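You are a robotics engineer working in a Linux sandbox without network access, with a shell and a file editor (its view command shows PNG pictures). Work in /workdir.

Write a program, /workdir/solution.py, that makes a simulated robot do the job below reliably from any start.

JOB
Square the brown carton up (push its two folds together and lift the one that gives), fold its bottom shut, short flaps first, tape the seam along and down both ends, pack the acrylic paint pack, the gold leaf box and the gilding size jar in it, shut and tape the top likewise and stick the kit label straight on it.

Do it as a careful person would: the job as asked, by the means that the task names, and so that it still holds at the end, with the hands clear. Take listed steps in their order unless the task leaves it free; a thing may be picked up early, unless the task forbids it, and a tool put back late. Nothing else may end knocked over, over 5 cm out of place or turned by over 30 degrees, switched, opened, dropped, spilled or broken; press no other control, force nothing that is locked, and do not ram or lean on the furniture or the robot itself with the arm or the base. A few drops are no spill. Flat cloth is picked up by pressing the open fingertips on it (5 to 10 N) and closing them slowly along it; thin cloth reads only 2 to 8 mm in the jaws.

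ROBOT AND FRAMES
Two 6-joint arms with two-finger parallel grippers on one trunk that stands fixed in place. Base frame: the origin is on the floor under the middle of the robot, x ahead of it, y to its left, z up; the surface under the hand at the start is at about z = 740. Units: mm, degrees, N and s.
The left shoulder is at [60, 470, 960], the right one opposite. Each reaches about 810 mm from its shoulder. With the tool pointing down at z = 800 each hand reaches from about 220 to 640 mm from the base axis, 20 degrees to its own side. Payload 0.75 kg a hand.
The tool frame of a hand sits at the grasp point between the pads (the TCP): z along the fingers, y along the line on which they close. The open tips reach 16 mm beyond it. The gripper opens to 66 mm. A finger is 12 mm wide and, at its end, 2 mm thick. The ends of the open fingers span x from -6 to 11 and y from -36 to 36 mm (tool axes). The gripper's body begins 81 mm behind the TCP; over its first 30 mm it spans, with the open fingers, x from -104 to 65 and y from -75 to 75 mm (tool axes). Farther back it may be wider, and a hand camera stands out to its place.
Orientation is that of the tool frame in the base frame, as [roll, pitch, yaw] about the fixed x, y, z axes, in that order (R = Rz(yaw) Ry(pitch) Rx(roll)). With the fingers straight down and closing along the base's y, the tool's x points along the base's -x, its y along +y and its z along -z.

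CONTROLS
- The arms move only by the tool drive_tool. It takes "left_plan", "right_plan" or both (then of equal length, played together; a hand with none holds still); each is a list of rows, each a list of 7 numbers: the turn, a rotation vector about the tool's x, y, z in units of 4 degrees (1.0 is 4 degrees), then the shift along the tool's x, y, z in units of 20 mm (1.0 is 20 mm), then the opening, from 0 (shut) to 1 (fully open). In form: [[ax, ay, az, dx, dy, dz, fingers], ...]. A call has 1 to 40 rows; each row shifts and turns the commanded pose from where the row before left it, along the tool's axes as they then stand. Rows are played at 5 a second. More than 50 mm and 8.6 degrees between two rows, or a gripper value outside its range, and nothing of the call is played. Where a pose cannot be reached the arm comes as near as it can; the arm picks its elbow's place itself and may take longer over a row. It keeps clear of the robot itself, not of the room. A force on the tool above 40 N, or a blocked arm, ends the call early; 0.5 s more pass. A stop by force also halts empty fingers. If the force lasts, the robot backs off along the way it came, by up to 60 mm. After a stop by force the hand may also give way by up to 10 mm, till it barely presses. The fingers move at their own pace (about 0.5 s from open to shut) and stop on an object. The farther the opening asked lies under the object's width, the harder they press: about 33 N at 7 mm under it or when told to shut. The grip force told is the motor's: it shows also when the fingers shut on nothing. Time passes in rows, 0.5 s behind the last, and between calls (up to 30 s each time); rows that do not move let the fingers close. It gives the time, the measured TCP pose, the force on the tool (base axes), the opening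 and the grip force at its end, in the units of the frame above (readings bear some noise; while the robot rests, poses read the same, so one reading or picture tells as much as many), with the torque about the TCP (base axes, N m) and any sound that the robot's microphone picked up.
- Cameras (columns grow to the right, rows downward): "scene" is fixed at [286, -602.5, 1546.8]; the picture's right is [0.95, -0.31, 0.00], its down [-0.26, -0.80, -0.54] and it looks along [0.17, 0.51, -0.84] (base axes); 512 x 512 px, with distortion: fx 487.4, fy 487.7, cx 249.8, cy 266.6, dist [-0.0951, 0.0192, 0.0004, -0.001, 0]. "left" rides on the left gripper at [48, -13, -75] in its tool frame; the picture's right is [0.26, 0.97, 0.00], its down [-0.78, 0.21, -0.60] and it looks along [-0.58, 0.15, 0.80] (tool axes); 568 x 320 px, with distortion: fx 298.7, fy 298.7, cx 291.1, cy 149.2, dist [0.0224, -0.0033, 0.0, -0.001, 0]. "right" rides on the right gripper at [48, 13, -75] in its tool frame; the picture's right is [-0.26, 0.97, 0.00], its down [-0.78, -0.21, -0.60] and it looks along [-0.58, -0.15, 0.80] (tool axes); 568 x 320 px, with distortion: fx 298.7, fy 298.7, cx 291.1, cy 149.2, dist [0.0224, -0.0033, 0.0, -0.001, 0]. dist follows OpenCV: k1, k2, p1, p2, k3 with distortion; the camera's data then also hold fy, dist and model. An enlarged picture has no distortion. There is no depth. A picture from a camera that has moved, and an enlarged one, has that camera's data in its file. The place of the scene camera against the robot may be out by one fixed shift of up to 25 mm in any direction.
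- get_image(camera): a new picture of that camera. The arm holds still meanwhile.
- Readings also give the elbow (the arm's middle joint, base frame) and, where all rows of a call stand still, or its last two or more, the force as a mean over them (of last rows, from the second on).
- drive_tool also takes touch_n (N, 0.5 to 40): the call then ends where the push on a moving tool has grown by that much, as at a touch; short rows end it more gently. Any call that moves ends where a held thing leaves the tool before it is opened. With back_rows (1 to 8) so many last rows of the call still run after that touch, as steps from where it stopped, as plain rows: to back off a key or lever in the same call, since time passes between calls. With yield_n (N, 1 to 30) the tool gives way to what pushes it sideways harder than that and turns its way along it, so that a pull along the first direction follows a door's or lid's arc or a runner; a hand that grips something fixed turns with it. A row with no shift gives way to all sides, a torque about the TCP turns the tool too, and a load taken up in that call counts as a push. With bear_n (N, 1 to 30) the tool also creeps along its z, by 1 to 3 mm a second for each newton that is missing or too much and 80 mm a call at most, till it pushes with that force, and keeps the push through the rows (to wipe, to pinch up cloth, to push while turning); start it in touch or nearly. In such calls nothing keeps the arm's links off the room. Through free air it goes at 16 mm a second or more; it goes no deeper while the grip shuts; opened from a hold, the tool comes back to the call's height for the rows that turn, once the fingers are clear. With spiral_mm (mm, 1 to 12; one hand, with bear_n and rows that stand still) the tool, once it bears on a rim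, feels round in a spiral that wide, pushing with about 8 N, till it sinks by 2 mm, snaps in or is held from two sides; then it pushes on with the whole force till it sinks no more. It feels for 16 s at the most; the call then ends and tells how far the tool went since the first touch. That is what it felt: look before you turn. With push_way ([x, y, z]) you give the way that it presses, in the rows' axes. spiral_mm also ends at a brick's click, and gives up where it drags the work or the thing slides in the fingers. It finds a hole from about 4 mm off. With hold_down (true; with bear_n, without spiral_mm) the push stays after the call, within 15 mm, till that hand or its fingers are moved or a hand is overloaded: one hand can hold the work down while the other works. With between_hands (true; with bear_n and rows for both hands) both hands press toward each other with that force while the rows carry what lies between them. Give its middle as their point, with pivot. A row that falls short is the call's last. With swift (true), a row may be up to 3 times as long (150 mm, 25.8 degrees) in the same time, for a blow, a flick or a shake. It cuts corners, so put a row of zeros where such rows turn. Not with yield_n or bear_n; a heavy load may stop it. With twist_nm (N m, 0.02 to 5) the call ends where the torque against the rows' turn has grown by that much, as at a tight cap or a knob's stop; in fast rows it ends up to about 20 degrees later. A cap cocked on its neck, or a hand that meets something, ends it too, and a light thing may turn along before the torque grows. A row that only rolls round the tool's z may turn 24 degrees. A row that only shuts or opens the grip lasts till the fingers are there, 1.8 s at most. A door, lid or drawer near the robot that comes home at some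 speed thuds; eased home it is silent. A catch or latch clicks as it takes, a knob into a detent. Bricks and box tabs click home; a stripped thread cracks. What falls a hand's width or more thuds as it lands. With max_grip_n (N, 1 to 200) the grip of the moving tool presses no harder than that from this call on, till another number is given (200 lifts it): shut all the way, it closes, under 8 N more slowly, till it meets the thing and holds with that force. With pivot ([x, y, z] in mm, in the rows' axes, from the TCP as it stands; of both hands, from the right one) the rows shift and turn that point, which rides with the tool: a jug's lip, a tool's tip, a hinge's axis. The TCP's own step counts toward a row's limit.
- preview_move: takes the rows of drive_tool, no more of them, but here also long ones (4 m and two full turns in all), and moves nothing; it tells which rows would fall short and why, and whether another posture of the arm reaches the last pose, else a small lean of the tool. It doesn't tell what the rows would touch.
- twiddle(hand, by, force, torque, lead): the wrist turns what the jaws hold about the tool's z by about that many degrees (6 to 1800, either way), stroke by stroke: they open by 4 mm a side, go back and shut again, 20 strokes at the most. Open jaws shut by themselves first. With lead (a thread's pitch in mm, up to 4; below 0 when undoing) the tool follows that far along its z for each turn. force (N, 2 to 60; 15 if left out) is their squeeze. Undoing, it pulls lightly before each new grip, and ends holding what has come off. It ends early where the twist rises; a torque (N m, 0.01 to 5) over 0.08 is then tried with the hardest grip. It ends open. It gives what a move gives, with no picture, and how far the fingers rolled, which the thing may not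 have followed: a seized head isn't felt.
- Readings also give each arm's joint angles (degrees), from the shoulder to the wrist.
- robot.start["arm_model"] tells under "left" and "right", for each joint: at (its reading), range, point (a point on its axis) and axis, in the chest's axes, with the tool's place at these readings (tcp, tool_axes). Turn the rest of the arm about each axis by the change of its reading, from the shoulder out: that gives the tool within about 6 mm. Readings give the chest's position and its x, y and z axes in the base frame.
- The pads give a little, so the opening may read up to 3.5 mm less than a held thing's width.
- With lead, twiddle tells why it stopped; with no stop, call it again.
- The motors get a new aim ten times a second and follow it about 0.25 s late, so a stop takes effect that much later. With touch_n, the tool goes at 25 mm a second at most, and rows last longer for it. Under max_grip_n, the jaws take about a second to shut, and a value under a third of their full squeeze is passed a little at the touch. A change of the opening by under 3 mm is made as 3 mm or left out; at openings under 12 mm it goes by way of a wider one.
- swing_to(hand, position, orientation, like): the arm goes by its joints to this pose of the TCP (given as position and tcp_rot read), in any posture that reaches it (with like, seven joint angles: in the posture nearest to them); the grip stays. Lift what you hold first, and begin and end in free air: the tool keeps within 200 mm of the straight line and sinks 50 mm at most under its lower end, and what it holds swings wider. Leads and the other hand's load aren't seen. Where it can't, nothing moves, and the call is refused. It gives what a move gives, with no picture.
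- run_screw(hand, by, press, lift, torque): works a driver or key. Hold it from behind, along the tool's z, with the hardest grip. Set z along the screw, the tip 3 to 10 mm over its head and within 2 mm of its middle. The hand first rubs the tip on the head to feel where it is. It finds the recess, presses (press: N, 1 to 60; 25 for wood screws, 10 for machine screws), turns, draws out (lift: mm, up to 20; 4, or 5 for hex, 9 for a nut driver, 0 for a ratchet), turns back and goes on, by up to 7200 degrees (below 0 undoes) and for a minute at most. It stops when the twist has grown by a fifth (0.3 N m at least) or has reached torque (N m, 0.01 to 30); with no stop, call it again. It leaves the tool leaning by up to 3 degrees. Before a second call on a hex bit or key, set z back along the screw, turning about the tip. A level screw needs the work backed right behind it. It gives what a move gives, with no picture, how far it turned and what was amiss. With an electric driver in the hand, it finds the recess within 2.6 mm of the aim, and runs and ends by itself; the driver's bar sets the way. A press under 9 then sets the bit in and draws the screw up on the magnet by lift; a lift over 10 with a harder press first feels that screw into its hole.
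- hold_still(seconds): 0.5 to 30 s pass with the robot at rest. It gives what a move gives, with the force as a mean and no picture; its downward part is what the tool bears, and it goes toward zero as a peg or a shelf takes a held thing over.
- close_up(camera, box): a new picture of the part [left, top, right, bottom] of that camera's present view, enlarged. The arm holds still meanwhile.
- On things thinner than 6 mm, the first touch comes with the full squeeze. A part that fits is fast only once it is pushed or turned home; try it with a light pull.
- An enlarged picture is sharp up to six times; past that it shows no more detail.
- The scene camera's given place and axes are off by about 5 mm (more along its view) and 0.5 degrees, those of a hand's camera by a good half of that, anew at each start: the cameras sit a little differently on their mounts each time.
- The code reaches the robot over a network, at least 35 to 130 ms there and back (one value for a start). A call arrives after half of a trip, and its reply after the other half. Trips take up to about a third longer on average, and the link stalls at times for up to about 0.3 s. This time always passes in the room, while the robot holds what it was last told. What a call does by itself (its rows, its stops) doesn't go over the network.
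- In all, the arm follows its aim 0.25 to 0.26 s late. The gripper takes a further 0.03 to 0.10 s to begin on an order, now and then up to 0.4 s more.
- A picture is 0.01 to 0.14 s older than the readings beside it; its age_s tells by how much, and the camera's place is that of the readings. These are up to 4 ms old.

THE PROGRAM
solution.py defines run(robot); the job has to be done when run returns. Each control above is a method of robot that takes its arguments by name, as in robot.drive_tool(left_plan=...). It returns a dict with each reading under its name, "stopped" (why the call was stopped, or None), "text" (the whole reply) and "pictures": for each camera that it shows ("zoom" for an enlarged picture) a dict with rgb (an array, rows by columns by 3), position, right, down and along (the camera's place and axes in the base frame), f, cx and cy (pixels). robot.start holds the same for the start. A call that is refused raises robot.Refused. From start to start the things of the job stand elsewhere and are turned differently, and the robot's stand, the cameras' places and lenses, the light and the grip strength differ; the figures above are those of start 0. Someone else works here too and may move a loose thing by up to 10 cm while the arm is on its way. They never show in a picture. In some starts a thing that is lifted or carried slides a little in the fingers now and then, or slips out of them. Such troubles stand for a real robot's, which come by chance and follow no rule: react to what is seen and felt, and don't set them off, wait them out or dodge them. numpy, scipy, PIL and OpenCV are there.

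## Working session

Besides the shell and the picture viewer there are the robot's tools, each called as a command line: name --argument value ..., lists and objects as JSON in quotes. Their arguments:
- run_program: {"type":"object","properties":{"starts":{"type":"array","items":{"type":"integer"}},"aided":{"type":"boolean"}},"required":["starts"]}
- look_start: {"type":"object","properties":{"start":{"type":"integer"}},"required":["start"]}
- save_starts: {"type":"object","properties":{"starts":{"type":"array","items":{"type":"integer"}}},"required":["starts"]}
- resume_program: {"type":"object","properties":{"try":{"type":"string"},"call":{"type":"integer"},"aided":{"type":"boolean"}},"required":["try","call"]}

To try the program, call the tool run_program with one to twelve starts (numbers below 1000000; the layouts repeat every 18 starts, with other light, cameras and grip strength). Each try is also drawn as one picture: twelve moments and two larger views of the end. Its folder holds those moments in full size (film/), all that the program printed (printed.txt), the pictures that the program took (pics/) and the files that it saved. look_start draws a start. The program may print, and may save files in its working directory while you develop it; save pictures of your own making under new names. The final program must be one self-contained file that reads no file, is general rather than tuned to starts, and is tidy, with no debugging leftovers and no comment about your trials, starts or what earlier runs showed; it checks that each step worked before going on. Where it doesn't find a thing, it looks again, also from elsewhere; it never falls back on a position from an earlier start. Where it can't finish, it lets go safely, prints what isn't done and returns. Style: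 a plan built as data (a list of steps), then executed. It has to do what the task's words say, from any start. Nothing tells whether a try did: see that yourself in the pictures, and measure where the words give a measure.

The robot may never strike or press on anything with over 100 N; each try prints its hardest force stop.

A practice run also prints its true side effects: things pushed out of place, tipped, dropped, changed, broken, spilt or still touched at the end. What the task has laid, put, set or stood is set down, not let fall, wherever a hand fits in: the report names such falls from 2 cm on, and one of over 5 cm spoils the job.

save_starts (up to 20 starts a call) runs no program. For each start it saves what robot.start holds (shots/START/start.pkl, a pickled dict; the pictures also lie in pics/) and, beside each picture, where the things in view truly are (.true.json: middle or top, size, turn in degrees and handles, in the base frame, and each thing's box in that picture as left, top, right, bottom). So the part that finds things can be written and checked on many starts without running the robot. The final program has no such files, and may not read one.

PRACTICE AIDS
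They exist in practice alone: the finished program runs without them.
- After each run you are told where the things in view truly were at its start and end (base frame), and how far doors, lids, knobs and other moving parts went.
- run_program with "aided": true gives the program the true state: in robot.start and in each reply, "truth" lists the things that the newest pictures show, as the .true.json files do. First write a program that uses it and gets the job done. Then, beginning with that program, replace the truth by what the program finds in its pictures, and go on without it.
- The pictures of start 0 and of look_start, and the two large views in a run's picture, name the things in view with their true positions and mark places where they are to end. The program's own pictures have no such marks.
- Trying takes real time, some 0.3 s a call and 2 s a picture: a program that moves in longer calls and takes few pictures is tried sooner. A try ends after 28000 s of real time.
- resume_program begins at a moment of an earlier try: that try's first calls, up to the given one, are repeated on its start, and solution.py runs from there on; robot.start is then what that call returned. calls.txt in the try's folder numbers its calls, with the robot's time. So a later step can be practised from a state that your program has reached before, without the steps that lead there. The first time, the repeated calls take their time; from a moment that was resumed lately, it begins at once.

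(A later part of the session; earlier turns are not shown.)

```bash
cd /workdir; ls dev runs | head -100; cat dev/e11.py; cat dev/steps1.py
```

```text
dev:
007_start13.pkl
007_start8.pkl
col0.py
dry.py
e1.py
e10.py
e11.py
e2.py
e3.py
e4.py
e5.py
e6.py
e7.py
e8.py
e9.py
grid.py
gun0.py
kin.py
lay.py
lib0.py
lib1.py
mk.sh
p.sh
sheet.py
steps0.py
steps1.py
t.py
t2.py
t3.py
vis0.py

runs:
002_start1
003_start0
004_start3
005_start3
006_start8
007_start13
007_start8
008_start8
009_start8
010_start13
011_start13
012_start13
013_start13
014_start13
015_start13
016_start13
017_start13
018_start13
019_start13
020_start13
021_start13
022_start13
023_start13
024_start13
025_start13
026_start13
027_start13
028_start13
029_start13
030_start13
031_start13
032_start13
033_start13
034_start13
035_start13
036_start13
037_start13
038_start13
def run(robot):
    b=resumed(robot,CAL[13])
    first_long(b)
    turn_bend(b,(370,-100),180)
    b.jump('right',A(330,-400,1000),down(0))
    close_both(b)
    b.zoom('scene',[150,150,330,330])
    pickle.dump(b.state(),open('state.pkl','wb'))
def chain(h,poses,flip):
    q=ik(h,*poses[0][:2],flip); Q=[]
    for p in poses:
        q=None if q is None else ikn(h,p[0],p[1],q)
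        if q is None: return None
        Q.append(q)
    return np.array(Q)
def margin(h,poses):
    best=(-999,False,None)
    for f in(False,True):
        Q=chain(h,poses,f)
        if Q is None: continue
        m=min((Q-LO).min(),(HI-Q).min(),Q[:,2].min()-20,45-np.abs(np.diff(Q,axis=0)).max() if len(Q)>1 else 99)
        if m>best[0]: best=(m,f,Q)
    return best
def dense(keys,step=25,deg=8):
    out=[keys[0]]
    for a,c in zip(keys,keys[1:]):
        w=rv(a[1].T@c[1]); n=max(1,math.ceil(np.linalg.norm(c[0]-a[0])/step),math.ceil(np.linalg.norm(w)/deg))
        out+=[(a[0]+(c[0]-a[0])*i/n,a[1]@Rot.from_rotvec(np.radians(w)*i/n).as_matrix()) for i in range(1,n+1)]
    return out
def enter(b,h,keys):
    m,f,Q=margin(h,dense(keys)); print('margin',h,round(m),f)
    if m<0: print(Q); raise RuntimeError('no posture')
    b.jump(h,*keys[0][:2],flip=f)
KS=np.arange(1,9)/8
def stand_keys(mid,az0,to,az1,grab=22,el=32,rolls=(0,0),clear=925):
    half=111; e=Rz(az0)@X; up=A(*mid[:2],clear); top=A(*to[:2],clear); back=turn(e,-90)
    def hands(m,k,gap):
        Q=Rz((az1-az0)*k)@turn(e,90*k)
        return [tipat(m+Q@(grab*Z+25*np.cross(Z,e)+s*e*(half+gap)),Q@back@aimed(az0+(180 if s>0 else 0),el*max(0,2*k-1),r)) for s,r in zip((1,-1),rolls)],Q@e
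    K=[hands(mid+100*Z,0,40),hands(mid,0,15),hands(mid,0,0),hands(up,0,0)]
    K+=[hands(up+(top-up)*min(1,2*k),k,0) for k in KS]+[hands(A(*to),1,0),hands(A(*to),1,15),hands(A(*to)+40*Z,1,20)]
    return K
def best_rolls(make,opts=(0,180)):
    out=[]
    for i,h in enumerate(HANDS):
        ms=[margin(h,dense([k[0][i] for k in make((r,r))]))[0] for r in opts]; print(h,'rolls',A(*ms)); out.append(opts[int(np.argmax(ms))])
    return out
def carry(b,K,g=.75,F=8):
    for i,h in enumerate(HANDS): enter(b,h,[k[0][i] for k in K])
    go=lambda k,**kw: b.both(*[(*p,g) for p in k[0]],**kw)
    def push(k,f): b.force['left']=-f*k[1]; b.force['right']=f*k[1]
    go(K[1]); b.settle(*HANDS,tol=1.5); go(K[2],n=3); push(K[2],F); go(K[2],n=3); cart(b,'held')
    for k in K[3:-3]: push(k,F); go(k,step=15)
    cart(b,'turned'); go(K[-3],step=10); cart(b,'down'); push(K[-3],0); go(K[-3],n=2); go(K[-2]); go(K[-1]); cart(b,'off')
def flap_tip(m,n,half,hz,th,r,out=0):
    t=math.radians(th); d=-n*math.sin(t)+Z*math.cos(t); o=n*math.cos(t)+Z*math.sin(t)
    return m+n*half+hz*Z+r*d+(5.5+out)*o,o
def short_flaps(b,holds=(30,),top=138,el=64):
    c=cart(b,'stood','scene'); m,az=upright(c); e=Rz(az)@X; side=-15*(Rz(az-90)@X)
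    def H(th,r,out=0):
        o=[]; k=np.clip((th-30)/80,0,1)
        for s in(1,-1):
            p,n=flap_tip(m,s*e,105,47,th,r,out); o.append((*tipat(p+side,turn(e,-5*k)@aimed(az+(180 if s>0 else 0),40+(el-40)*k,90*s)),0))
        return o
    way=[(0,60,0),(15,60,0),(30,60,1),(45,60,2),(60,58,2),(75,55,3),(90,52,3),(105,48,4),(120,44,4),(top,42,5)]
    for i,h in enumerate(HANDS): p,R,_=H(0,60,30)[i]; enter(b,h,[(p+50*Z,R)]+[H(t,r)[i][:2] for t,r,_ in way])
    b.both(*H(0,60,30)); b.both(*H(0,60,8)); b.settle(*HANDS); cart(b,'near')
    def go(th,r,F,out=0):
        for h,s in zip(HANDS,(1,-1)): b.force[h]=-F*flap_tip(m,s*e,105,47,th,r)[1]
        b.both(*H(th,r,out),n=3)
    for w in way: go(*w); cart(b,w[0])
    for T in holds:
        go(*way[-2]); go(*way[-1]); b.say('in')
        for _ in range(max(1,T//30)): b.took(b.r.hold_still(seconds=min(30,T)))
        cart(b,'hold')
        for th,r,_ in way[:3:-1]: go(th,r,0,3)
        cart(b,'rel'); b.took(b.r.hold_still(seconds=5)); cart(b,'rel')
        if T!=holds[-1]:
            for w in way[5:]: go(*w)
    b.both(*H(45,60,70)); cart(b,'end','scene')
def pinch_turn(b,c,to,az1,h='right',side=1,F=15,lift=0):
    m,az=upright(c); top=m[2]+125.5
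    def at(m,a,dz=0,flip=0): return A(*m[:2],top-12+dz)+side*76.75*(Rz(a+90)@X),down(a+flip)
    ks=lambda f:[at(m,az,50,f)]+[at(m+(A(*to,0)-m)*k,az+(az1-az)*k,0,f) for k in np.linspace(0,1,13)]
    f=max((0,180),key=lambda f:margin(h,ks(f))[0]); K=ks(f); enter(b,h,K)
    b.go(h,g=.5,n=2); b.settle(h); b.go(h,*K[1],step=15); b.settle(h,n=2); cart(b,'at')
    b.go(h,g=0,n=6,max_grip_n=F); cart(b,'pinched'); b.say('',h)
    for i in(2,6,10): b.run({h:[(p+lift*Z,R,0) for p,R in dense([b.aim[h]]+K[i:i+4],10,4)[1:]]}); cart(b,i)
    b.settle(h,n=2); b.go(h,g=.5,n=3); b.go(h,K[-1][0]+60*Z); cart(b,'turned')
def seam(c):
    e=c['R'][:,0]*np.sign(c['R'][0,0]); az=math.degrees(math.atan2(e[1],e[0])); return c['mid'],az,Rz(az)@X,Rz(az+90)@X
def first_long(b,top=80,r=52):
    c=cart(b,'stood','scene'); m,az=upright(c); e=Rz(az)@X; n=Rz(az+90)@X
    R=down(az-90); P=m-25*n+50.5*Z; hinge=m+75*n+50.5*Z
    def B(th,roll,out=0):
        Q=turn(e,th); return hinge+Q@(r*Z+1.75*n+(100+out)*e),Q@aimed(az+180,0,roll)
    roll=max((0,180),key=lambda ro:margin('left',[B(t,ro) for t in range(0,top+1,10)])[0])
    enter(b,'left',[B(0,roll,60)]+[B(t,roll) for t in range(0,top+1,10)])
    enter(b,'right',[tipat(P+130*Z,R),tipat(P,R)]); b.go('right',*tipat(P+35*Z,R),1); b.settle('right',tol=.7)
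    b.force['right']=-2*Z; b.go('right',*tipat(P-8*Z,R),step=8); cart(b,'shorts')
    b.go('left',*B(0,roll,25),.4); b.settle('left'); b.go('left',*B(0,roll),step=10); b.go('left',g=0,n=6,max_grip_n=25); cart(b,'pinched')
    for t in range(20,top+1,20): b.run({'left':[(*B(k,roll),0) for k in np.linspace(t-16,t,5)]}); cart(b,t)
    b.force['right']*=0; b.go('right',*tipat(P+110*Z,R),step=15); cart(b,'right out')
    b.took(b.r.hold_still(seconds=5))
    b.run({'left':[(*B(k,roll),0) for k in np.linspace(top-4,top*.6,8)]}); b.go('left',g=.3,n=3); b.go('left',*B(top*.6,roll,70)); cart(b,'first')
def turn_bend(b,to,az1,top=62):
    h='right'; c=cart(b,'stood','scene'); m,az=upright(c)
    def at(m,a,dz=0,flip=0,th=0):
        e=Rz(a)@X; n=Rz(a-90)@X; Q=turn(e,-th); return m+75*n+50.5*Z+Q@((63+dz)*Z+1.75*n),Q@down(a+flip)
    m1=A(*to,m[2]); ks=lambda f:[at(m,az,50,f)]+[at(m+(m1-m)*k,az+(az1-az)*k,0,f) for k in np.linspace(0,1,25)]+[at(m1,az1,0,f,t) for t in np.linspace(4,top,15)]
    f=max((0,180),key=lambda f:margin(h,ks(f))[0]); K=ks(f); enter(b,h,K)
    b.go(h,g=.5,n=2); b.settle(h); b.go(h,*K[1],step=15); b.settle(h,n=2)
    b.go(h,g=0,n=6,max_grip_n=25); cart(b,'pinched')
    b.run({h:[(*k,0) for k in K[2:26]]}); b.settle(h,n=2); cart(b,'turned')
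    for i in(26,31,36): b.run({h:[(*k,0) for k in K[i:i+5]]}); cart(b,i)
    b.took(b.r.hold_still(seconds=6))
    b.run({h:[(*at(m1,az1,0,f,t),0) for t in np.linspace(top-3,top*.6,7)]}); b.go(h,g=.3,n=3); b.go(h,*at(m1,az1,60,f,top*.6)); cart(b,'second')
def close_both(b,s0=-35,el=21,g=.6,F=12):
    h='left'; m,az,e,n=seam(cart(b,'stood','scene')); R=aimed(az-90,el,180); top=m+s0*e+54*Z
    K=[tipat(top+l*n+z*Z,R) for l,z in((-32,95),(-32,62),(-28,40),(-20,20),(-12,6),(-10,2))]
    enter(b,h,K); b.go(h,g=g,n=2); b.settle(h)
    for k,f in zip(K[1:],(0,1,3,6,F)): b.force[h]=-f*Z; b.go(h,*k,n=5); cart(b,f)
    b.say('shut',h)
```

```bash
cd /workdir; cat dev/lib0.py dev/lib1.py dev/gun0.py dev/e7.py dev/steps0.py
```

```text
import numpy as np, json, pickle, math
import cv2
from scipy.spatial.transform import Rotation as Rot
np.set_printoptions(precision=1,suppress=True,linewidth=200)
A=lambda *a: np.array(a,float)
def unit(v): v=np.asarray(v,float); return v/np.linalg.norm(v)
def rpy(r): return Rot.from_euler('xyz',r,degrees=True).as_matrix()
def to_rpy(R): return Rot.from_matrix(R).as_euler('xyz',degrees=True)
def turn(axis,deg): return Rot.from_rotvec(unit(axis)*np.radians(deg)).as_matrix()
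def rv(R): return np.degrees(Rot.from_matrix(R).as_rotvec())
X,Y,Z=np.eye(3)
DOWN=np.diag([-1.,1,-1])
def frame(z,y):
    z=unit(z); y=unit(np.asarray(y,float)-z*np.dot(y,z)); return np.column_stack([np.cross(y,z),y,z])
def down(yaw): return turn(Z,yaw)@DOWN
class Bot:
    def __init__(s,robot):
        s.r=robot; s.last=robot.start; s.log=[]
        s.cmd={h:s.pose(h) for h in('left','right')}
        s.g={h:min(1,s.last[h+'_gripper_width']/66) for h in('left','right')}
        s.truth={}
    def pose(s,h): return A(*s.last[h+'_position']),rpy(s.last[h+'_tcp_rot'])
    def took(s,r):
        if 'left_position' in r: s.last=r
        for t in r.get('truth') or []: s.truth[t['name']]=t
        return r
    def swing(s,h,p,R,**k):
        r=s.took(s.r.swing_to(hand=h,position=[float(x) for x in p],orientation=[float(x) for x in to_rpy(R)],**k))
        s.cmd[h]=(A(*p),R); return r
    def rows(s,h,poses):
        p,R=s.cmd[h]; out=[]
        for q,Q,g in poses:
            out.append([float(x) for x in [*(rv(R.T@Q)/4),*(R.T@(q-p)/20),g]]); p,R=q,Q
        return out
    def line(s,h,p=None,R=None,g=None,step=30,deg=7,n=None,start=None):
        p0,R0=start or s.cmd[h]; p=p0 if p is None else A(*p); R=R0 if R is None else R; g=s.g[h] if g is None else g
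        w=rv(R0.T@R)
        n=n or max(1,math.ceil(np.linalg.norm(p-p0)/step),math.ceil(np.linalg.norm(w)/deg))
        return [(p0+(p-p0)*i/n,R0@Rot.from_rotvec(np.radians(w)*i/n).as_matrix(),g) for i in range(1,n+1)]
    def play(s,paths,**k):
        n=max(len(v) for v in paths.values())
        paths={h:v+[v[-1]]*(n-len(v)) for h,v in paths.items()}
        for i in range(0,n,40):
            r=s.took(s.r.drive_tool(**{h+'_plan':s.rows(h,v[i:i+40]) for h,v in paths.items()},**k))
            for h,v in paths.items():
                e=v[i:i+40][-1]; s.cmd[h]=e[:2]; s.g[h]=e[2]
            if r['stopped']:
                print('STOP',r['stopped'])
                for h in paths: s.cmd[h]=s.pose(h)
                break
        return r
    def move(s,h,p=None,R=None,g=None,step=30,deg=7,n=None,**k):
        return s.play({h:s.line(h,p,R,g,step,deg,n)},**k)
    def show(s,h,tag=''):
        p,R=s.pose(h); q,Q=s.cmd[h]
        print(tag,h,'t',s.last['time'],'p',p,'err',p-q,'rerr',rv(R@Q.T),'F',s.last[h+'_force'],'T',s.last[h+'_wrist_torque'],'w',s.last[h+'_gripper_width'],'q',s.last[h+'_joint angles'])
    def pic(s,c): return s.took(s.r.get_image(camera=c))['pictures'][c]
    def zoom(s,c,box): return s.took(s.r.close_up(camera=c,box=[float(x) for x in box]))['pictures']['zoom']
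CAM_P={'left':A(48,-13,-75),'right':A(48,13,-75)}
CAM_R={'left':np.column_stack([unit([.26,.97,0]),unit([-.78,.21,-.6]),unit([-.58,.15,.8])]),'right':np.column_stack([unit([-.26,.97,0]),unit([-.78,-.21,-.6]),unit([-.58,-.15,.8])])}
def project(pic,P):
    P=np.asarray(P,float); d=(P-pic['position'])@np.column_stack([pic['right'],pic['down'],pic['along']])
    x,y=d[...,0]/d[...,2],d[...,1]/d[...,2]
    k=pic.get('dist')
    if k is not None:
        r2=x*x+y*y; s=1+k[0]*r2+k[1]*r2*r2+k[4]*r2**3
        x,y=x*s+2*k[2]*x*y+k[3]*(r2+2*x*x),y*s+k[2]*(r2+2*y*y)+2*k[3]*x*y
    return np.stack([pic['f']*x+pic['cx'],pic.get('fy',pic['f'])*y+pic['cy']],-1)
SH={'left':A(60,470,960),'right':A(60,-470,960)}
SG={'left':-1,'right':1}
def Ry(d): c,s=math.cos(math.radians(d)),math.sin(math.radians(d)); return np.array([[c,0,s],[0,1,0],[-s,0,c]])
def Rz(d): c,s=math.cos(math.radians(d)),math.sin(math.radians(d)); return np.array([[c,-s,0],[s,c,0],[0,0,1]])
def Rx(d): c,s=math.cos(math.radians(d)),math.sin(math.radians(d)); return np.array([[1,0,0],[0,c,-s],[0,s,c]])
LO=A(-175,-104,2,-175,-105,-175); HI=A(175,70,178,175,126,175)
def fk(h,q,full=False):
    if len(q)==7: q=np.delete(q,2)
    s=SG[h]; R=Rz(s*q[0])@Ry(q[1]); e=SH[h]+R@A(59.55,0,300); R=R@Ry(q[2]); w=e+R@A(0,0,300)
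    R=R@Rz(s*q[3])@Ry(q[4])@Rz(s*q[5]); p=w+R@A(0,0,199.8)
    return (p,R,e,w) if full else (p,R)
def ik(h,p,R,flip=False):
    s=SG[h]; d=A(*p)-R[:,2]*199.8-SH[h]; az=math.degrees(math.atan2(d[1],d[0])); r=math.hypot(d[0],d[1]); D=np.linalg.norm(d)
    a=math.hypot(59.55,300); off=math.degrees(math.atan2(59.55,300))
    c=(D*D-a*a-9e4)/(600*a)
    if abs(c)>1: return None
    el=math.degrees(math.acos(c)); b=math.degrees(math.acos((a*a+D*D-9e4)/(2*a*D)))
    q2=math.degrees(math.atan2(r,d[2]))-b-off; q3=el+off
    M=(Rz(az)@Ry(q2+q3)).T@R
    q5=math.degrees(math.acos(np.clip(M[2,2],-1,1))); q4=math.degrees(math.atan2(M[1,2],M[0,2])); q6=math.degrees(math.atan2(M[2,1],-M[2,0]))
    if flip: q5=-q5; q4=(q4+360)%360-180; q6=(q6+360)%360-180
    return A(s*az,q2,q3,s*q4,q5,s*q6)
def okq(q,m=0): return q is not None and np.all(q>LO+m) and np.all(q<HI-m)
def cam_pose(h,C,T,up,lift=0):
    """tool pose with the camera at C, T seen `lift` degrees above the picture's middle"""
    a=unit(A(*T)-A(*C)); r=unit(np.cross(a,up)); d=np.cross(a,r)
    Rc=np.column_stack([r,d,a])@Rx(-lift)
    U,_,Vt=np.linalg.svd(CAM_R[h]); R=Rc@(U@Vt).T
    return A(*C)-R@CAM_P[h],R
def ray(pic,uv):
    uv=np.asarray(uv,float); x=(uv[...,0]-pic['cx'])/pic['f']; y=(uv[...,1]-pic['cy'])/pic.get('fy',pic['f'])
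    k=pic.get('dist')
    if k is not None:
        x0,y0=x,y
        for _ in range(8):
            r2=x*x+y*y; s=1+k[0]*r2+k[1]*r2*r2+k[4]*r2**3
            x,y=(x0-2*k[2]*x*y-k[3]*(r2+2*x*x))/s,(y0-k[2]*(r2+2*y*y)-2*k[3]*x*y)/s
    return np.multiply.outer(x,pic['right'])+np.multiply.outer(y,pic['down'])+pic['along']
def onz(pic,uv,z):
    d=ray(pic,uv); return pic['position']+d*((z-pic['position'][2])/d[...,2])[...,None]
def load(f):
    f=f[:-4] if f.endswith('.png') else f
    p={k:(np.array(v,float) if isinstance(v,list) else v) for k,v in json.load(open(f+'.json')).items()}
    p['rgb']=cv2.imread(f+'.png')[...,::-1].copy(); return p
def hand_points(g=1):
    o=33*g; P=[]
    for s in(-1,1):
        P+=[(x,s*(o+1),16) for x in(-6,6)]+[(x,s*(o+26),z) for x in(-26,26) for z in(-50,-68)]+[(x,s*75,z) for x in(-30,30) for z in(-70,-97)]
        P+=[(-104,s*21,-105),(-92,s*21,-86),(-60,s*21,-125),(30,s*25,-130),(-30,s*25,-130),(30,s*30,-200),(-30,s*30,-200)]
    P+=[(62,y,z) for y in(-26,26) for z in(-64,-88)]
    return np.array(P,float)
def joints(h,q):
    s=SG[h]; ax=[s*Z]; pt=[SH[h]]; R=Rz(s*q[0]); ax.append(R@Y); pt.append(SH[h]); R=R@Ry(q[1]); e=SH[h]+R@A(59.55,0,300); ax.append(R@Y); pt.append(e)
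    R=R@Ry(q[2]); w=e+R@A(0,0,300); ax.append(s*R@Z); pt.append(w); R=R@Rz(s*q[3]); ax.append(R@Y); pt.append(w); R=R@Ry(q[4]); ax.append(s*R@Z); pt.append(w); R=R@Rz(s*q[5])
    return np.array(ax),np.array(pt),R,w+R@A(0,0,199.8)
def grav(h,q):
    ax,pt,R,p=joints(h,q)
    ms=[(1,.79,pt[1]*.3+pt[2]*.7),(2,.32,pt[2]*.65+pt[3]*.35),(3,.41,pt[2]*.15+pt[3]*.85),(4,.12,pt[3]+R@A(0,0,45)),(5,.85,pt[3]+R@A(-12,0,105))]
    return np.array([sum(ax[j]@np.cross((c-pt[j])/1e3,A(0,0,-9.81*m)) for k,m,c in ms if k>=j) for j in range(6)])
def ikn(h,p,R,near):
    best=None
    for f in(False,True):
        q=ik(h,p,R,f)
        if q is None: return None
        q[[3,5]]+=360*np.round((near-q)[[3,5]]/360)
        if best is None or np.abs(q-near).sum()<np.abs(best-near).sum(): best=q
    return best
SAG=A(0,.145,.125,.5,.35,0); FRIC=A(.18,.65,.4,.12,.12,.25)
CAL={8:{'right':A(-0.45,-0.49,0.79,0.71,-0.83,-1.02),'left':A(-0.82,-0.12,0.14,2.3,0.44,1.24)},13:{'right':A(-0.52,-0.89,1.04,0.73,-0.91,-0.36),'left':A(0.55,0.19,-0.46,-3.3,2.12,1.6)}}
HANDS=('left','right')
COMP=A(.66,.115,.126,.4,.7,2.7)
class Bot2(Bot):
    """poses are true poses"""
    def __init__(s,robot,cal,state=None):
        Bot.__init__(s,robot); s.dq=cal; s.took(robot.start)
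        s.qd={h:s.q(h) for h in HANDS}; s.dir={h:np.zeros(6) for h in HANDS}; s.bias={h:np.zeros(6) for h in HANDS}
        s.aim={h:s.true(h) for h in HANDS}; s.calls=0; s.force={h:np.zeros(3) for h in HANDS}; s.rec=[]; s.point={h:A(0,0,16) for h in HANDS}; s.com={h:A(0,0,0) for h in HANDS}; s.weight={h:0 for h in HANDS}
        if state: s.__dict__.update(state)
    def state(s): return {k:getattr(s,k) for k in('qd','dir','bias','aim','cmd','g','force','point','com','weight')}
    def q(s,h):
        q=np.delete(s.last[h+'_joint angles'],2); r=ikn(h,*s.pose(h),q)
        return r if r is not None and np.abs(r-q).max()<.3 else q
    def true(s,h):
        q=s.q(h); p,R=s.pose(h); p0,R0=fk(h,q); p1,R1=fk(h,q+s.dq[h]); return p+p1-p0,R1@R0.T@R
    def solve(s,h,p,R):
        q=ikn(h,p,R,s.qd[h]+s.dq[h])
        if not okq(q): raise RuntimeError(f'unreachable {h} {p} {R[:,2]} {q}')
        return q-s.dq[h]
    def command(s,h,p,R):
        q=s.solve(h,p,R); s.dir[h]=np.clip(s.dir[h]+(q-s.qd[h])/.15,-1,1); s.qd[h]=q; s.aim[h]=(p,R)
        ax,pt,R,p=joints(h,q); tau=np.cross(ax,(p+R@s.point[h]-pt)/1e3)@s.force[h]+np.cross(ax,(p+R@s.com[h]-pt)/1e3)@Z*s.weight[h]
        return fk(h,q-SAG*grav(h,q)+FRIC*s.dir[h]+s.bias[h]+COMP*tau)
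    def path(s,h,p=None,R=None,g=None,step=25,deg=6,n=None): return s.line(h,p,R,g,step,deg,n,start=s.aim[h])
    def run(s,paths,**k):
        r=s.play({h:[(*s.command(h,p,R),g) for p,R,g in v] for h,v in paths.items()},**k)
        s.rec.append({h:dict(q=s.q(h),qc=ikn(h,*s.cmd[h],s.q(h)),qd=s.qd[h],F=A(*r[h+'_force']),T=A(*r[h+'_wrist_torque']),ff=s.force[h].copy()) for h in HANDS})
        if r['stopped']:
            for h in paths: s.aim[h]=s.true(h); s.qd[h]=s.q(h)
            if 'touch_n' not in k: cart(s,'stop'); s.say('stop'); raise RuntimeError('stopped')
        return r
    def go(s,h,p=None,R=None,g=None,step=25,deg=6,n=None,**k): return s.run({h:s.path(h,p,R,g,step,deg,n)},**k)
    def both(s,l,r,step=25,deg=6,n=None,**k):
        n=n or max(len(s.path(h,*a,step=step,deg=deg)) for h,a in zip(HANDS,(l,r)))
        return s.run({h:s.path(h,*a,n=n) for h,a in zip(HANDS,(l,r))},**k)
    def jump(s,h,p,R,flip=None):
        qs=[q for q in(ik(h,p,R,f) for f in((False,True) if flip is None else (flip,))) if okq(q,2)]
        if not qs: raise RuntimeError(f'unreachable {h} {p} {ik(h,p,R)}')
        q=min(qs,key=lambda q:abs(q[3])+.3*abs(q[5]))-s.dq[h]
        s.dir[h]=np.clip(q-s.qd[h],-1,1); s.qd[h]=q; s.bias[h]*=0
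        return s.swing(h,*s.command(h,A(*p),R),like=[float(x) for x in np.insert(q,2,0)])
    def settle(s,*hs,tol=1.,n=4):
        for _ in range(n):
            todo=[h for h in hs if np.linalg.norm(s.true(h)[0]-s.aim[h][0])>tol]
            if not todo: break
            for h in todo:
                e=s.qd[h]-s.q(h); s.bias[h]+=e; s.dir[h]=np.clip(s.dir[h]+e/.15,-1,1)
            s.run({h:s.path(h,n=1) for h in todo})
    def tip(s,h): p,R=s.true(h); return p+16*R[:,2]
    def say(s,tag,*hs):
        for h in hs or HANDS:
            p,R=s.true(h); print(f"{tag} {h[0]} t={s.last['time']:.0f} tip",s.tip(h),'err',p-s.aim[h][0],'F',A(*s.last[h+'_force']),'w',s.last[h+'_gripper_width'])
    def box(s,tag=''):
        T=s.truth; c=T.get('brown carton'); f=lambda n:T.get('brown carton '+n,{}).get('now','-')
        print(tag,'CARTON',c and (c['centre'],c['yaw'],c['tilt']),'walls',[f(w+' wall') for w in WALLS[1:]],'bot',[f(w+' bottom flap') for w in WALLS],'top',[f(w+' top flap') for w in WALLS])
def aimed(az,el,roll=0):
    """tool pointing to azimuth az, el degrees below level; roll 0: the bulky side up/forward"""
    return Rz(az)@Ry(el-90)@DOWN@Rz(roll)
def tipat(p,R,y=0): return A(*p)-R@A(0,y,16),R
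def kabsch(P,Q):
    a,b=P.mean(0),Q.mean(0); U,_,Vt=np.linalg.svd((Q-b).T@(P-a)); R=U@np.diag([1,1,np.linalg.det(U@Vt)])@Vt
    return b-R@a,R
def true_carton(things):
    T={t['name']:t for t in things}; g=lambda n:T.get('brown carton'+n)
    an=[t['now'] if w!='back' else 180-t['now'] for w in WALLS[1:] if (t:=g(f' {w} wall'))]
    fl={e:[(g(f' {w} {e} flap') or {}).get('now',np.nan) for w in WALLS] for e in('top','bottom')}
    ang=an[0] if an else 90.
    C=carton(np.zeros(3),np.eye(3),ang,np.nan_to_num(fl['bottom']),np.nan_to_num(fl['top']))[0]; P,Q=[],[]
    for i,w in enumerate(WALLS):
        for j,n in enumerate((f' {w} wall' if i else '',f' {w} bottom flap',f' {w} top flap')):
            if g(n): P.append(C[3*i+j]); Q.append(g(n)['centre'])
    if len(P)<3: return None
    p,R=kabsch(np.array(P),np.array(Q,float))
    return dict(p=p,R=R,ang=ang,top=A(*fl['top']),bot=A(*fl['bottom']),mid=p+R@A(75*math.cos(math.radians(ang)),75*math.sin(math.radians(ang)),0),res=np.abs(np.array(P)@R.T+p-Q).max())

def looker(b,h,C,T,g=1,jump=True,lifts=(0,12,20),low=755):
    best=None; C,T=A(*C),A(*T)
    for roll in range(0,360,15):
        for lift in lifts:
            a=unit(T-C); p,R=cam_pose(h,C,T,turn(a,roll)@(Z if abs(a[2])<.9 else X),lift)
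            for f in(False,True):
                q=ik(h,p,R,f)
                if okq(q,5) and (hand_points(1)@R.T+p)[:,2].min()>low:
                    c=abs(q[3])*.5+abs(q[5])*.3-lift*3
                    if best is None or c<best[0]: best=(c,p,R,f)
    _,p,R,f=best; b.jump(h,p,R,f)
    if b.g[h]!=g: b.go(h,g=g,n=2)
def fixed(b,h,pic):
    tp,tR=b.true(h); rp,rR=b.pose(h); Q=tR@rR.T
    return dict(pic,position=tp+Q@(pic['position']-rp),right=Q@pic['right'],down=Q@pic['down'],along=Q@pic['along'])
def resumed(robot,cal,grip=None):
    b=Bot2(robot,cal)
    for h in HANDS: b.g[h]=0 if b.last[h+'_grip_force']>5 or b.last[h+'_gripper_width']<3 else b.g[h]
    b.run({h:b.path(h,n=1) for h in HANDS},touch_n=.5) if 0 else None
    return b
def cart(b,tag='',pic=None):
    if pic: b.pic(pic)
    c=true_carton(b.last['truth'])
    if c is None: print(tag,'carton unseen'); return None
    R=c['R']; print(tag,f"t={b.last['time']:.0f} mid",c['mid'],'x',R[:,0]*100,'z',R[:,2]*100,'ang',c['ang'],'bot',c['bot'],'top',c['top'],'res %.1f'%c['res'])
    return c
ROLLER=A(141,-50,1); BLADE=A(129.5,-23.5,1)
def gun_grip(u=-32,el=65,w=-22.5): return tipat(A(u,-18,w),aimed(0,el))
def gun_axes(az,ang):
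    """travel toward azimuth az; ang: angle of u from the travel direction, counted upward (-90: hanging)"""
    s=Rz(az)@X; u=s*math.cos(math.radians(ang))+Z*math.sin(math.radians(ang)); w=np.cross(Z,s); return np.column_stack([u,np.cross(w,u),w])
def gun_at(roller,Rg,grip): return A(*roller)+Rg@(grip[0]-ROLLER),Rg@grip[1]
def gunsay(b,tag,grip):
    g=b.truth.get('red tape gun'); p,R=b.true('right'); Rg=R@grip[1].T; c=p-Rg@grip[0]
    print(tag,'roller',c+Rg@ROLLER,'w',b.last['right_gripper_width'],'F',b.last['right_force'],'T',b.last['right_wrist_torque'],'slip',g and (Rg.T@(g['centre']-c),Rg.T@(g['handles'][0]-c)-A(-94,-18,0)), b.last.get('sound') or '')
def take_gun(b,G,yaw,grip):
    Rg=Rz(yaw); p,R=G+Rg@grip[0],Rg@grip[1]
    b.jump('right',p-100*R[:,2],R); b.pic('right')
    b.go('right',p-10*R[:,2],R,.55); b.settle('right'); b.go('right',p,R); b.settle('right',n=1)
    b.go('right',g=0,n=3); gunsay(b,'shut',grip)
    b.weight['right']=4; b.com['right']=grip[1].T@(A(5,-10,0)-grip[0]); b.point['right']=grip[1].T@(ROLLER-grip[0])
    b.go('right',p+A(0,0,40),step=10); b.go('right',p+A(0,0,220),step=20); gunsay(b,'up',grip)
def run(robot):
    b=Bot2(robot,CAL[13]); grip=gun_grip()
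    b.jump('left',A(150,850,1020),down(70))
    take_gun(b,A(424,-516,769),10,grip); grip=(grip[0]-A(3,0,0),grip[1])
    az=180; s=Rz(az)@X
    b.go('right',*gun_at((440,-300,850),gun_axes(140,-70),grip))
    b.go('right',*gun_at((400,-125,850),gun_axes(az,-70),grip)); gunsay(b,'hang',grip)
    for a,F in((-50,12),(-90,15),(-120,10)):
        P=A(405,-125,750+12.5); Rg=gun_axes(az,a)
        b.go('right',*gun_at(P+40*Z,Rg,grip))
        b.go('right',*gun_at(P+5*Z,Rg,grip),step=10); b.settle('right'); gunsay(b,f'near {a}',grip)
        b.force['right']=A(0,0,-F); b.go('right',*gun_at(P,Rg,grip),n=3); b.took(robot.hold_still(seconds=2)); gunsay(b,'press',grip)
        b.go('right',*gun_at(P+50*s,Rg,grip),step=5); gunsay(b,'rolled',grip); b.box()
        b.force['right']*=0
        b.go('right',*gun_at(P+70*s+40*Z,Rg,grip),step=5); gunsay(b,'lifted',grip); b.box()
        b.go('right',*gun_at(P+70*s+60*Z-120*Y,Rg,grip),step=15); b.zoom('scene',[190,200,350,360]); b.box()
def square13(b,over=132):
    RL=aimed(-80,54,80); RR=aimed(80,54,-80)
    b.jump('left',*tipat((378,-10,900),RL),flip=True); b.jump('right',*tipat((368,-390,900),RR),flip=True)
    b.both((*tipat((390,-12,755),RL),0),(*tipat((390,-390,755),RR),0))
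    b.pic('scene')
    b.settle(*HANDS)
    c=b.truth['brown carton']['centre'][1]
    pl,pr=A(390,c+105+1,742),A(385,c-255-1,750)
    b.both(tipat(pl+3*Y,RL),tipat(pr-3*Y,RR),n=4); b.settle(*HANDS,tol=.7)
    for F in(3,10,18,25):
        b.force['left']=A(0,-F,0); b.force['right']=A(0,F,0)
        r=b.both(tipat(pl,RL),tipat(pr,RR),n=2)
    def arc(th,out=0): t=math.radians(th); return A(pr[0],c-105-(150+out)*math.cos(t)-3,744.5+(150+out)*math.sin(t))
    for th,F in((4,25),(6,25),(11,18),(20,10),(30,6),(45,4),(60,3),(75,3),(88,3)):
        b.force['left']=A(0,-F,0); b.force['right']=A(0,F,0)
        b.both(tipat(pl,aimed(-80,54-max(0,th-40)*.17,80)),tipat(arc(th),RR),n=3)
    cart(b,'88')
    b.force['left']*=0
    b.force['right']=A(0,3,-10); b.go('right',*tipat(arc(88),RR),n=3)
    b.go('left',*tipat(pl+A(0,150,150),aimed(-80,44,80))); cart(b,'left off')
    for th,F in((100,10),(110,8),(120,6),(132,4)):
        b.force['right']=A(0,0,-F); b.go('right',*tipat(arc(th),RR),n=3); cart(b,th)
    b.took(b.r.hold_still(seconds=8)); cart(b,'held')
    b.force['right']*=0
    b.run({'right':[(*tipat(arc(th,1+(132-th)*.1),RR),0) for th in range(130,75,-4)]}); cart(b,'rel')
    b.go('right',*tipat(arc(80,3)+A(0,-60,40),RR))
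def squeeze_turn(b,c,grab,to,yaw,pitch,el0=0,el1=0,roll=0,F=8,g=.75,clear=915):
    """both hands press on the short walls, carry the carton's middle to `to`, turning it"""
    R=c['R']; e=R[:,0]*np.sign(R[1,0]); az=math.degrees(math.atan2(e[1],e[0])); half=105+3.5/math.sin(math.radians(c['ang'])); grab=grab*(R@Rz(c['ang'])@X)
    e=Rz(az)@X; mid=c['mid']
    def hands(m,Q,el,gap):
        out=[]
        for s in(1,-1):
            Rh=Q@aimed(az+(180 if s>0 else 0),el,-s*roll); out.append((*tipat(m+Q@(grab+s*e*(half+gap)),Rh),g))
        return out
    I=np.eye(3)
    for h,(p,R,_) in zip(HANDS,hands(mid+A(0,0,100),I,el0,50)): b.jump(h,p,R)
    b.both(*hands(mid,I,el0,15)); b.settle(*HANDS,tol=1.5)
    b.both(*hands(mid,I,el0,0),n=3)
    def push(Q,f): b.force['left']=-f*(Q@e); b.force['right']=f*(Q@e)
    push(I,F); b.both(*hands(mid,I,el0,0),n=3); cart(b,'held'); b.say('held')
    up=A(mid[0],mid[1],clear); b.both(*hands(up,I,0,0),step=15); cart(b,'up')
    for k in(.25,.5,.75,1):
        Q=Rz(yaw*k)@turn(e,pitch*k); push(Q,F); b.both(*hands(up+(A(to[0],to[1],clear)-up)*min(1,2*k),Q,0,0)); cart(b,k)
    b.both(*hands(A(*to),Q,0,0),step=10); cart(b,'down')
    push(Q,0); b.both(*hands(A(*to),Q,0,0),n=2); b.both(*hands(A(*to),Q,0,40)); cart(b,'off')
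def pickplace(b,h,p,yaw,to,yaw2,F=10):
    R,R2=down(yaw),down(yaw2); p,to=A(*p),A(*to)
    b.jump(h,p+120*Z,R); b.go(h,p+35*Z,R,1); b.settle(h); b.go(h,p,R); b.go(h,g=0,n=8,max_grip_n=F); b.say('pick',h); print(b.last[h+'_grip_force'])
    b.go(h,p+100*Z); b.go(h,to+100*Z,R2); b.go(h,to+5*Z,R2); b.settle(h); b.go(h,to,R2); b.go(h,g=1,n=3); b.go(h,to+120*Z)
def upright(c):
    R=c['R']; e=R[:,0]*np.sign(R[1,0]); az=math.degrees(math.atan2(e[1],e[0])); return c['mid'],az
def fold_pair(m,half,hz,az,r,el0,el1,g=0,roll=0,side=0):
    e=Rz(az)@X
    def hands(th,out=0,rr=r):
        t=math.radians(th); o=[]; k=min(1,max(0,th)/110)
        for s in(1,-1):
            d=-s*e*math.sin(t)+Z*math.cos(t); n=s*e*math.cos(t)+Z*math.sin(t)
            P=m+s*e*half+hz*Z+rr*d+(3.5+out)*n+side*s*np.cross(Z,e)
            o.append((*tipat(P,aimed(az+(180 if s>0 else 0),el0+(el1-el0)*k,roll)),g))
        return o
    return hands
```

resume_program --try "runs/036_start13" --call 140 --aided true

```text
start 13: the program ran to its end; ended at 402 s after 52 calls; force stops 0; side effects: kit carton left bottom is still touched; kit carton back bottom is still touched; picture: runs/039_start13/film.png
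truly, at the start (base frame, mm): brown carton middle [410.0, -125.0, 742.0], turned -90.0 degrees; acrylic paint pack middle [320.0, 199.0, 754.0], turned 149.0 degrees; brown carton inside top [365.0, -125.0, 818.0], turned -90.0 degrees; gold leaf box middle [301.0, 39.0, 756.0], turned 50.0 degrees; gilding size jar middle [423.0, 211.0, 760.0], turned 166.0 degrees; kit label middle [505.0, 90.0, 815.0], turned -90.0 degrees; brown carton left bottom flap middle [325.0, -95.0, 748.0], turned to 0.0 degrees (shut 90.0, open 0.0); brown carton front bottom flap middle [321.0, -125.0, 742.0], turned to 0.0 degrees (shut 90.0, open 0.0); brown carton left wall middle [410.0, -95.0, 748.0], turned to 2.0 degrees (shut 90.0, open 0.0); brown carton back bottom flap middle [321.0, -275.0, 751.0], turned to 0.0 degrees (shut 90.0, open 0.0); brown carton back wall middle [410.0, -275.0, 751.0], turned to 178.0 degrees (shut 90.0, open 0.0); brown carton right bottom flap middle [325.0, -305.0, 744.0], turned to -0.0 degrees (shut 90.0, open 0.0); brown carton left top flap middle [495.0, -95.0, 748.0], turned to 0.0 degrees (shut 90.0, open 0.0); label feeder middle [531.0, 90.0, 777.0], turned -90.0 degrees; brown carton front top flap middle [499.0, -125.0, 742.0], turned to 0.0 degrees (shut 90.0, open 0.0); brown carton right wall middle [410.0, -305.0, 744.0], turned to 2.0 degrees (shut 90.0, open 0.0)
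truly, at the end (base frame, mm): brown carton middle [377.0, -184.0, 895.0], turned 8.0 degrees; kit label middle [505.0, 90.0, 815.0], turned -90.0 degrees; brown carton left bottom flap middle [297.0, -109.0, 920.0], turned to 92.1 degrees (shut 90.0, open 0.0); brown carton back bottom flap middle [359.0, -61.0, 916.0], turned to 90.3 degrees (shut 90.0, open 0.0); brown carton front bottom flap middle [371.0, -142.0, 967.0], turned to 38.9 degrees (shut 90.0, open 0.0); brown carton left wall middle [260.0, -125.0, 876.0], turned to 89.9 degrees (shut 90.0, open 0.0); brown carton back wall middle [356.0, -37.0, 858.0], turned to 90.1 degrees (shut 90.0, open 0.0); brown carton right wall middle [472.0, -96.0, 876.0], turned to 89.9 degrees (shut 90.0, open 0.0); brown carton left top flap middle [263.0, -146.0, 794.0], turned to -0.3 degrees (shut 90.0, open 0.0); brown carton back top flap middle [360.0, -66.0, 774.0], turned to 12.6 degrees (shut 90.0, open 0.0); brown carton front top flap middle [381.0, -217.0, 814.0], turned to -19.5 degrees (shut 90.0, open 0.0); brown carton right top flap middle [474.0, -116.0, 794.0], turned to 1.2 degrees (shut 90.0, open 0.0); red tape gun middle [424.0, -516.0, 769.0], turned 10.0 degrees; label feeder middle [531.0, 90.0, 777.0], turned -90.0 degrees
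truly, parts that move: brown carton left bottom flap turns from 90 (shut) to 0 (open) degrees: 0 at the start, 0 to 130.5 on the way, 92.1 at the end; brown carton front bottom flap turns from 90 (shut) to 0 (open) degrees: 0 at the start, 0 to 72.8 on the way, 38.9 at the end; brown carton left wall turns from 90 (shut) to 0 (open) degrees: 2 at the start, 2 to 90.2 on the way, 89.9 at the end; brown carton back bottom flap turns from 90 (shut) to 0 (open) degrees: 0 at the start, -0.4 to 90.3 on the way, 90.3 at the end; brown carton back wall turns from 90 (shut) to 0 (open) degrees: 178 at the start, 89.8 to 178 on the way, 90.1 at the end; brown carton right bottom flap turns from 90 (shut) to 0 (open) degrees: -0 at the start, -0 to 129.9 on the way, 90 at the end; brown carton left top flap turns from 90 (shut) to 0 (open) degrees: 0 at the start, -0.3 to 1.3 on the way, -0.3 at the end; brown carton front top flap turns from 90 (shut) to 0 (open) degrees: 0 at the start, -19.8 to 3.5 on the way, -19.5 at the end
 -89.4 867. ] x [  -0.1 -100.     0. ] z [  1.4   0.  100. ] ang 90.2 bot [72.8 98.4  0.  99.4] top [ 0.9 -0.   0.2  1.2] res 1.6
right out t=342 mid [364.2 -89.1 867.1] x [   0.2 -100.    -0. ] z [  1.3  -0.  100. ] ang 89.8 bot [72.6 88.6  0.  88.6] top [ 0.9 -0.   1.3  1.2] res 1.8
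first t=353 mid [363.8 -88.  866. ] x [   0.6 -100.     0. ] z [  0.1   0.  100. ] ang 88.8 bot [41.  84.8  0.  87.3] top [ 0.9 -0.   1.3  1.2] res 1.4
stood t=353 mid [363.8 -88.  866. ] x [   0.6 -100.     0. ] z [  0.1   0.  100. ] ang 88.8 bot [41.  84.8  0.  87.3] top [ 0.9 -0.   1.3  1.2] res 1.4
margin right 2 False
pinched t=364 mid [363.2 -88.  865.9] x [   0.6 -100.     0. ] z [ -0.3   0.  100. ] ang 88.8 bot [40.9 84.8  0.  87.3] top [ nan -0.   1.3  1.2] res 1.4
turned t=372 mid [369.8 -98.4 866.3] x [100.    0.    0.1] z [ -0.1   0.2 100. ] ang 88.8 bot [40.7 84.8 -0.4 87.3] top [ nan -0.   0.1  1.2] res 1.8
26 t=373 mid [364.9 -94.8 865.9] x [100.    2.4  -0. ] z [  0.   -0.2 100. ] ang 88.9 bot [40.1 84.7 17.  87.1] top [ nan -0.   0.9  1.2] res 1.6
31 t=375 mid [364.8 -94.9 866.2] x [100.    2.3  -0.2] z [  0.2   0.  100. ] ang 89.8 bot [39.1 85.7 37.5 85.9] top [ nan -0.   0.9  1.2] res 1.8
36 t=377 mid [368.8 -75.6 876. ] x [100.    1.3   0. ] z [  0.3 -25.2  96.8] ang 89.7 bot [39.7 86.5 43.6 86.1] top [ nan  2.7  1.  -0.2] res 1.6
second t=388 mid [ 364.  -104.1  864.3] x [100.    2.7  -0. ] z [  0.1  -2.2 100. ] ang 89.7 bot [38.9 85.6 23.1 86. ] top [ nan  1.2  0.9 -0.3] res 1.8
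stood t=390 mid [ 364.  -104.   864.2] x [100.    2.8  -0.1] z [  0.2  -2.3 100. ] ang 89.7 bot [38.9 85.6 23.1 86. ] top [ nan  nan  0.9 -0.3] res 1.7
margin left 35 False
0 t=395 mid [ 373.  -160.   864.2] x [99.  13.9  0.1] z [  0.2  -2.1 100. ] ang 89.7 bot [38.9 85.6 24.5 86. ] top [-19.5   1.2   1.1  -0.3] res 1.5
1 t=397 mid [ 370.5 -142.1  868.4] x [99.  13.9  0.1] z [-0.9  5.1 99.9] ang 89.9 bot [38.9 86.6 46.8 86.6] top [-19.5   1.2   7.7  -0.3] res 1.4
3 t=398 mid [ 368.  -122.3  876.2] x [99.1 13.6 -0.1] z [-2.6 19.4 98.1] ang 89.9 bot [38.9 88.9 77.4 88.9] top [-19.5   1.2   8.1  -0.3] res 1.7
6 t=400 mid [ 366.5 -111.5  876.9] x [99.  13.9 -0.1] z [-3.3 24.9 96.8] ang 89.9 bot [38.9 90.  90.3 92.2] top [-19.5   1.2  10.7  -0.3] res 1.8
12 t=402 mid [ 366.2 -110.6  875.6] x [99.  13.8 -0. ] z [-3.3 24.1 97. ] ang 89.9 bot [38.9 90.  90.3 92.1] top [-19.5   1.2  12.6  -0.3] res 1.6
shut l t=402 tip [ 328.1 -118.8  929.2] err [-1.2 -3.7  8.7] F [ 1.6 -4.8 11.2] w 39.4
```

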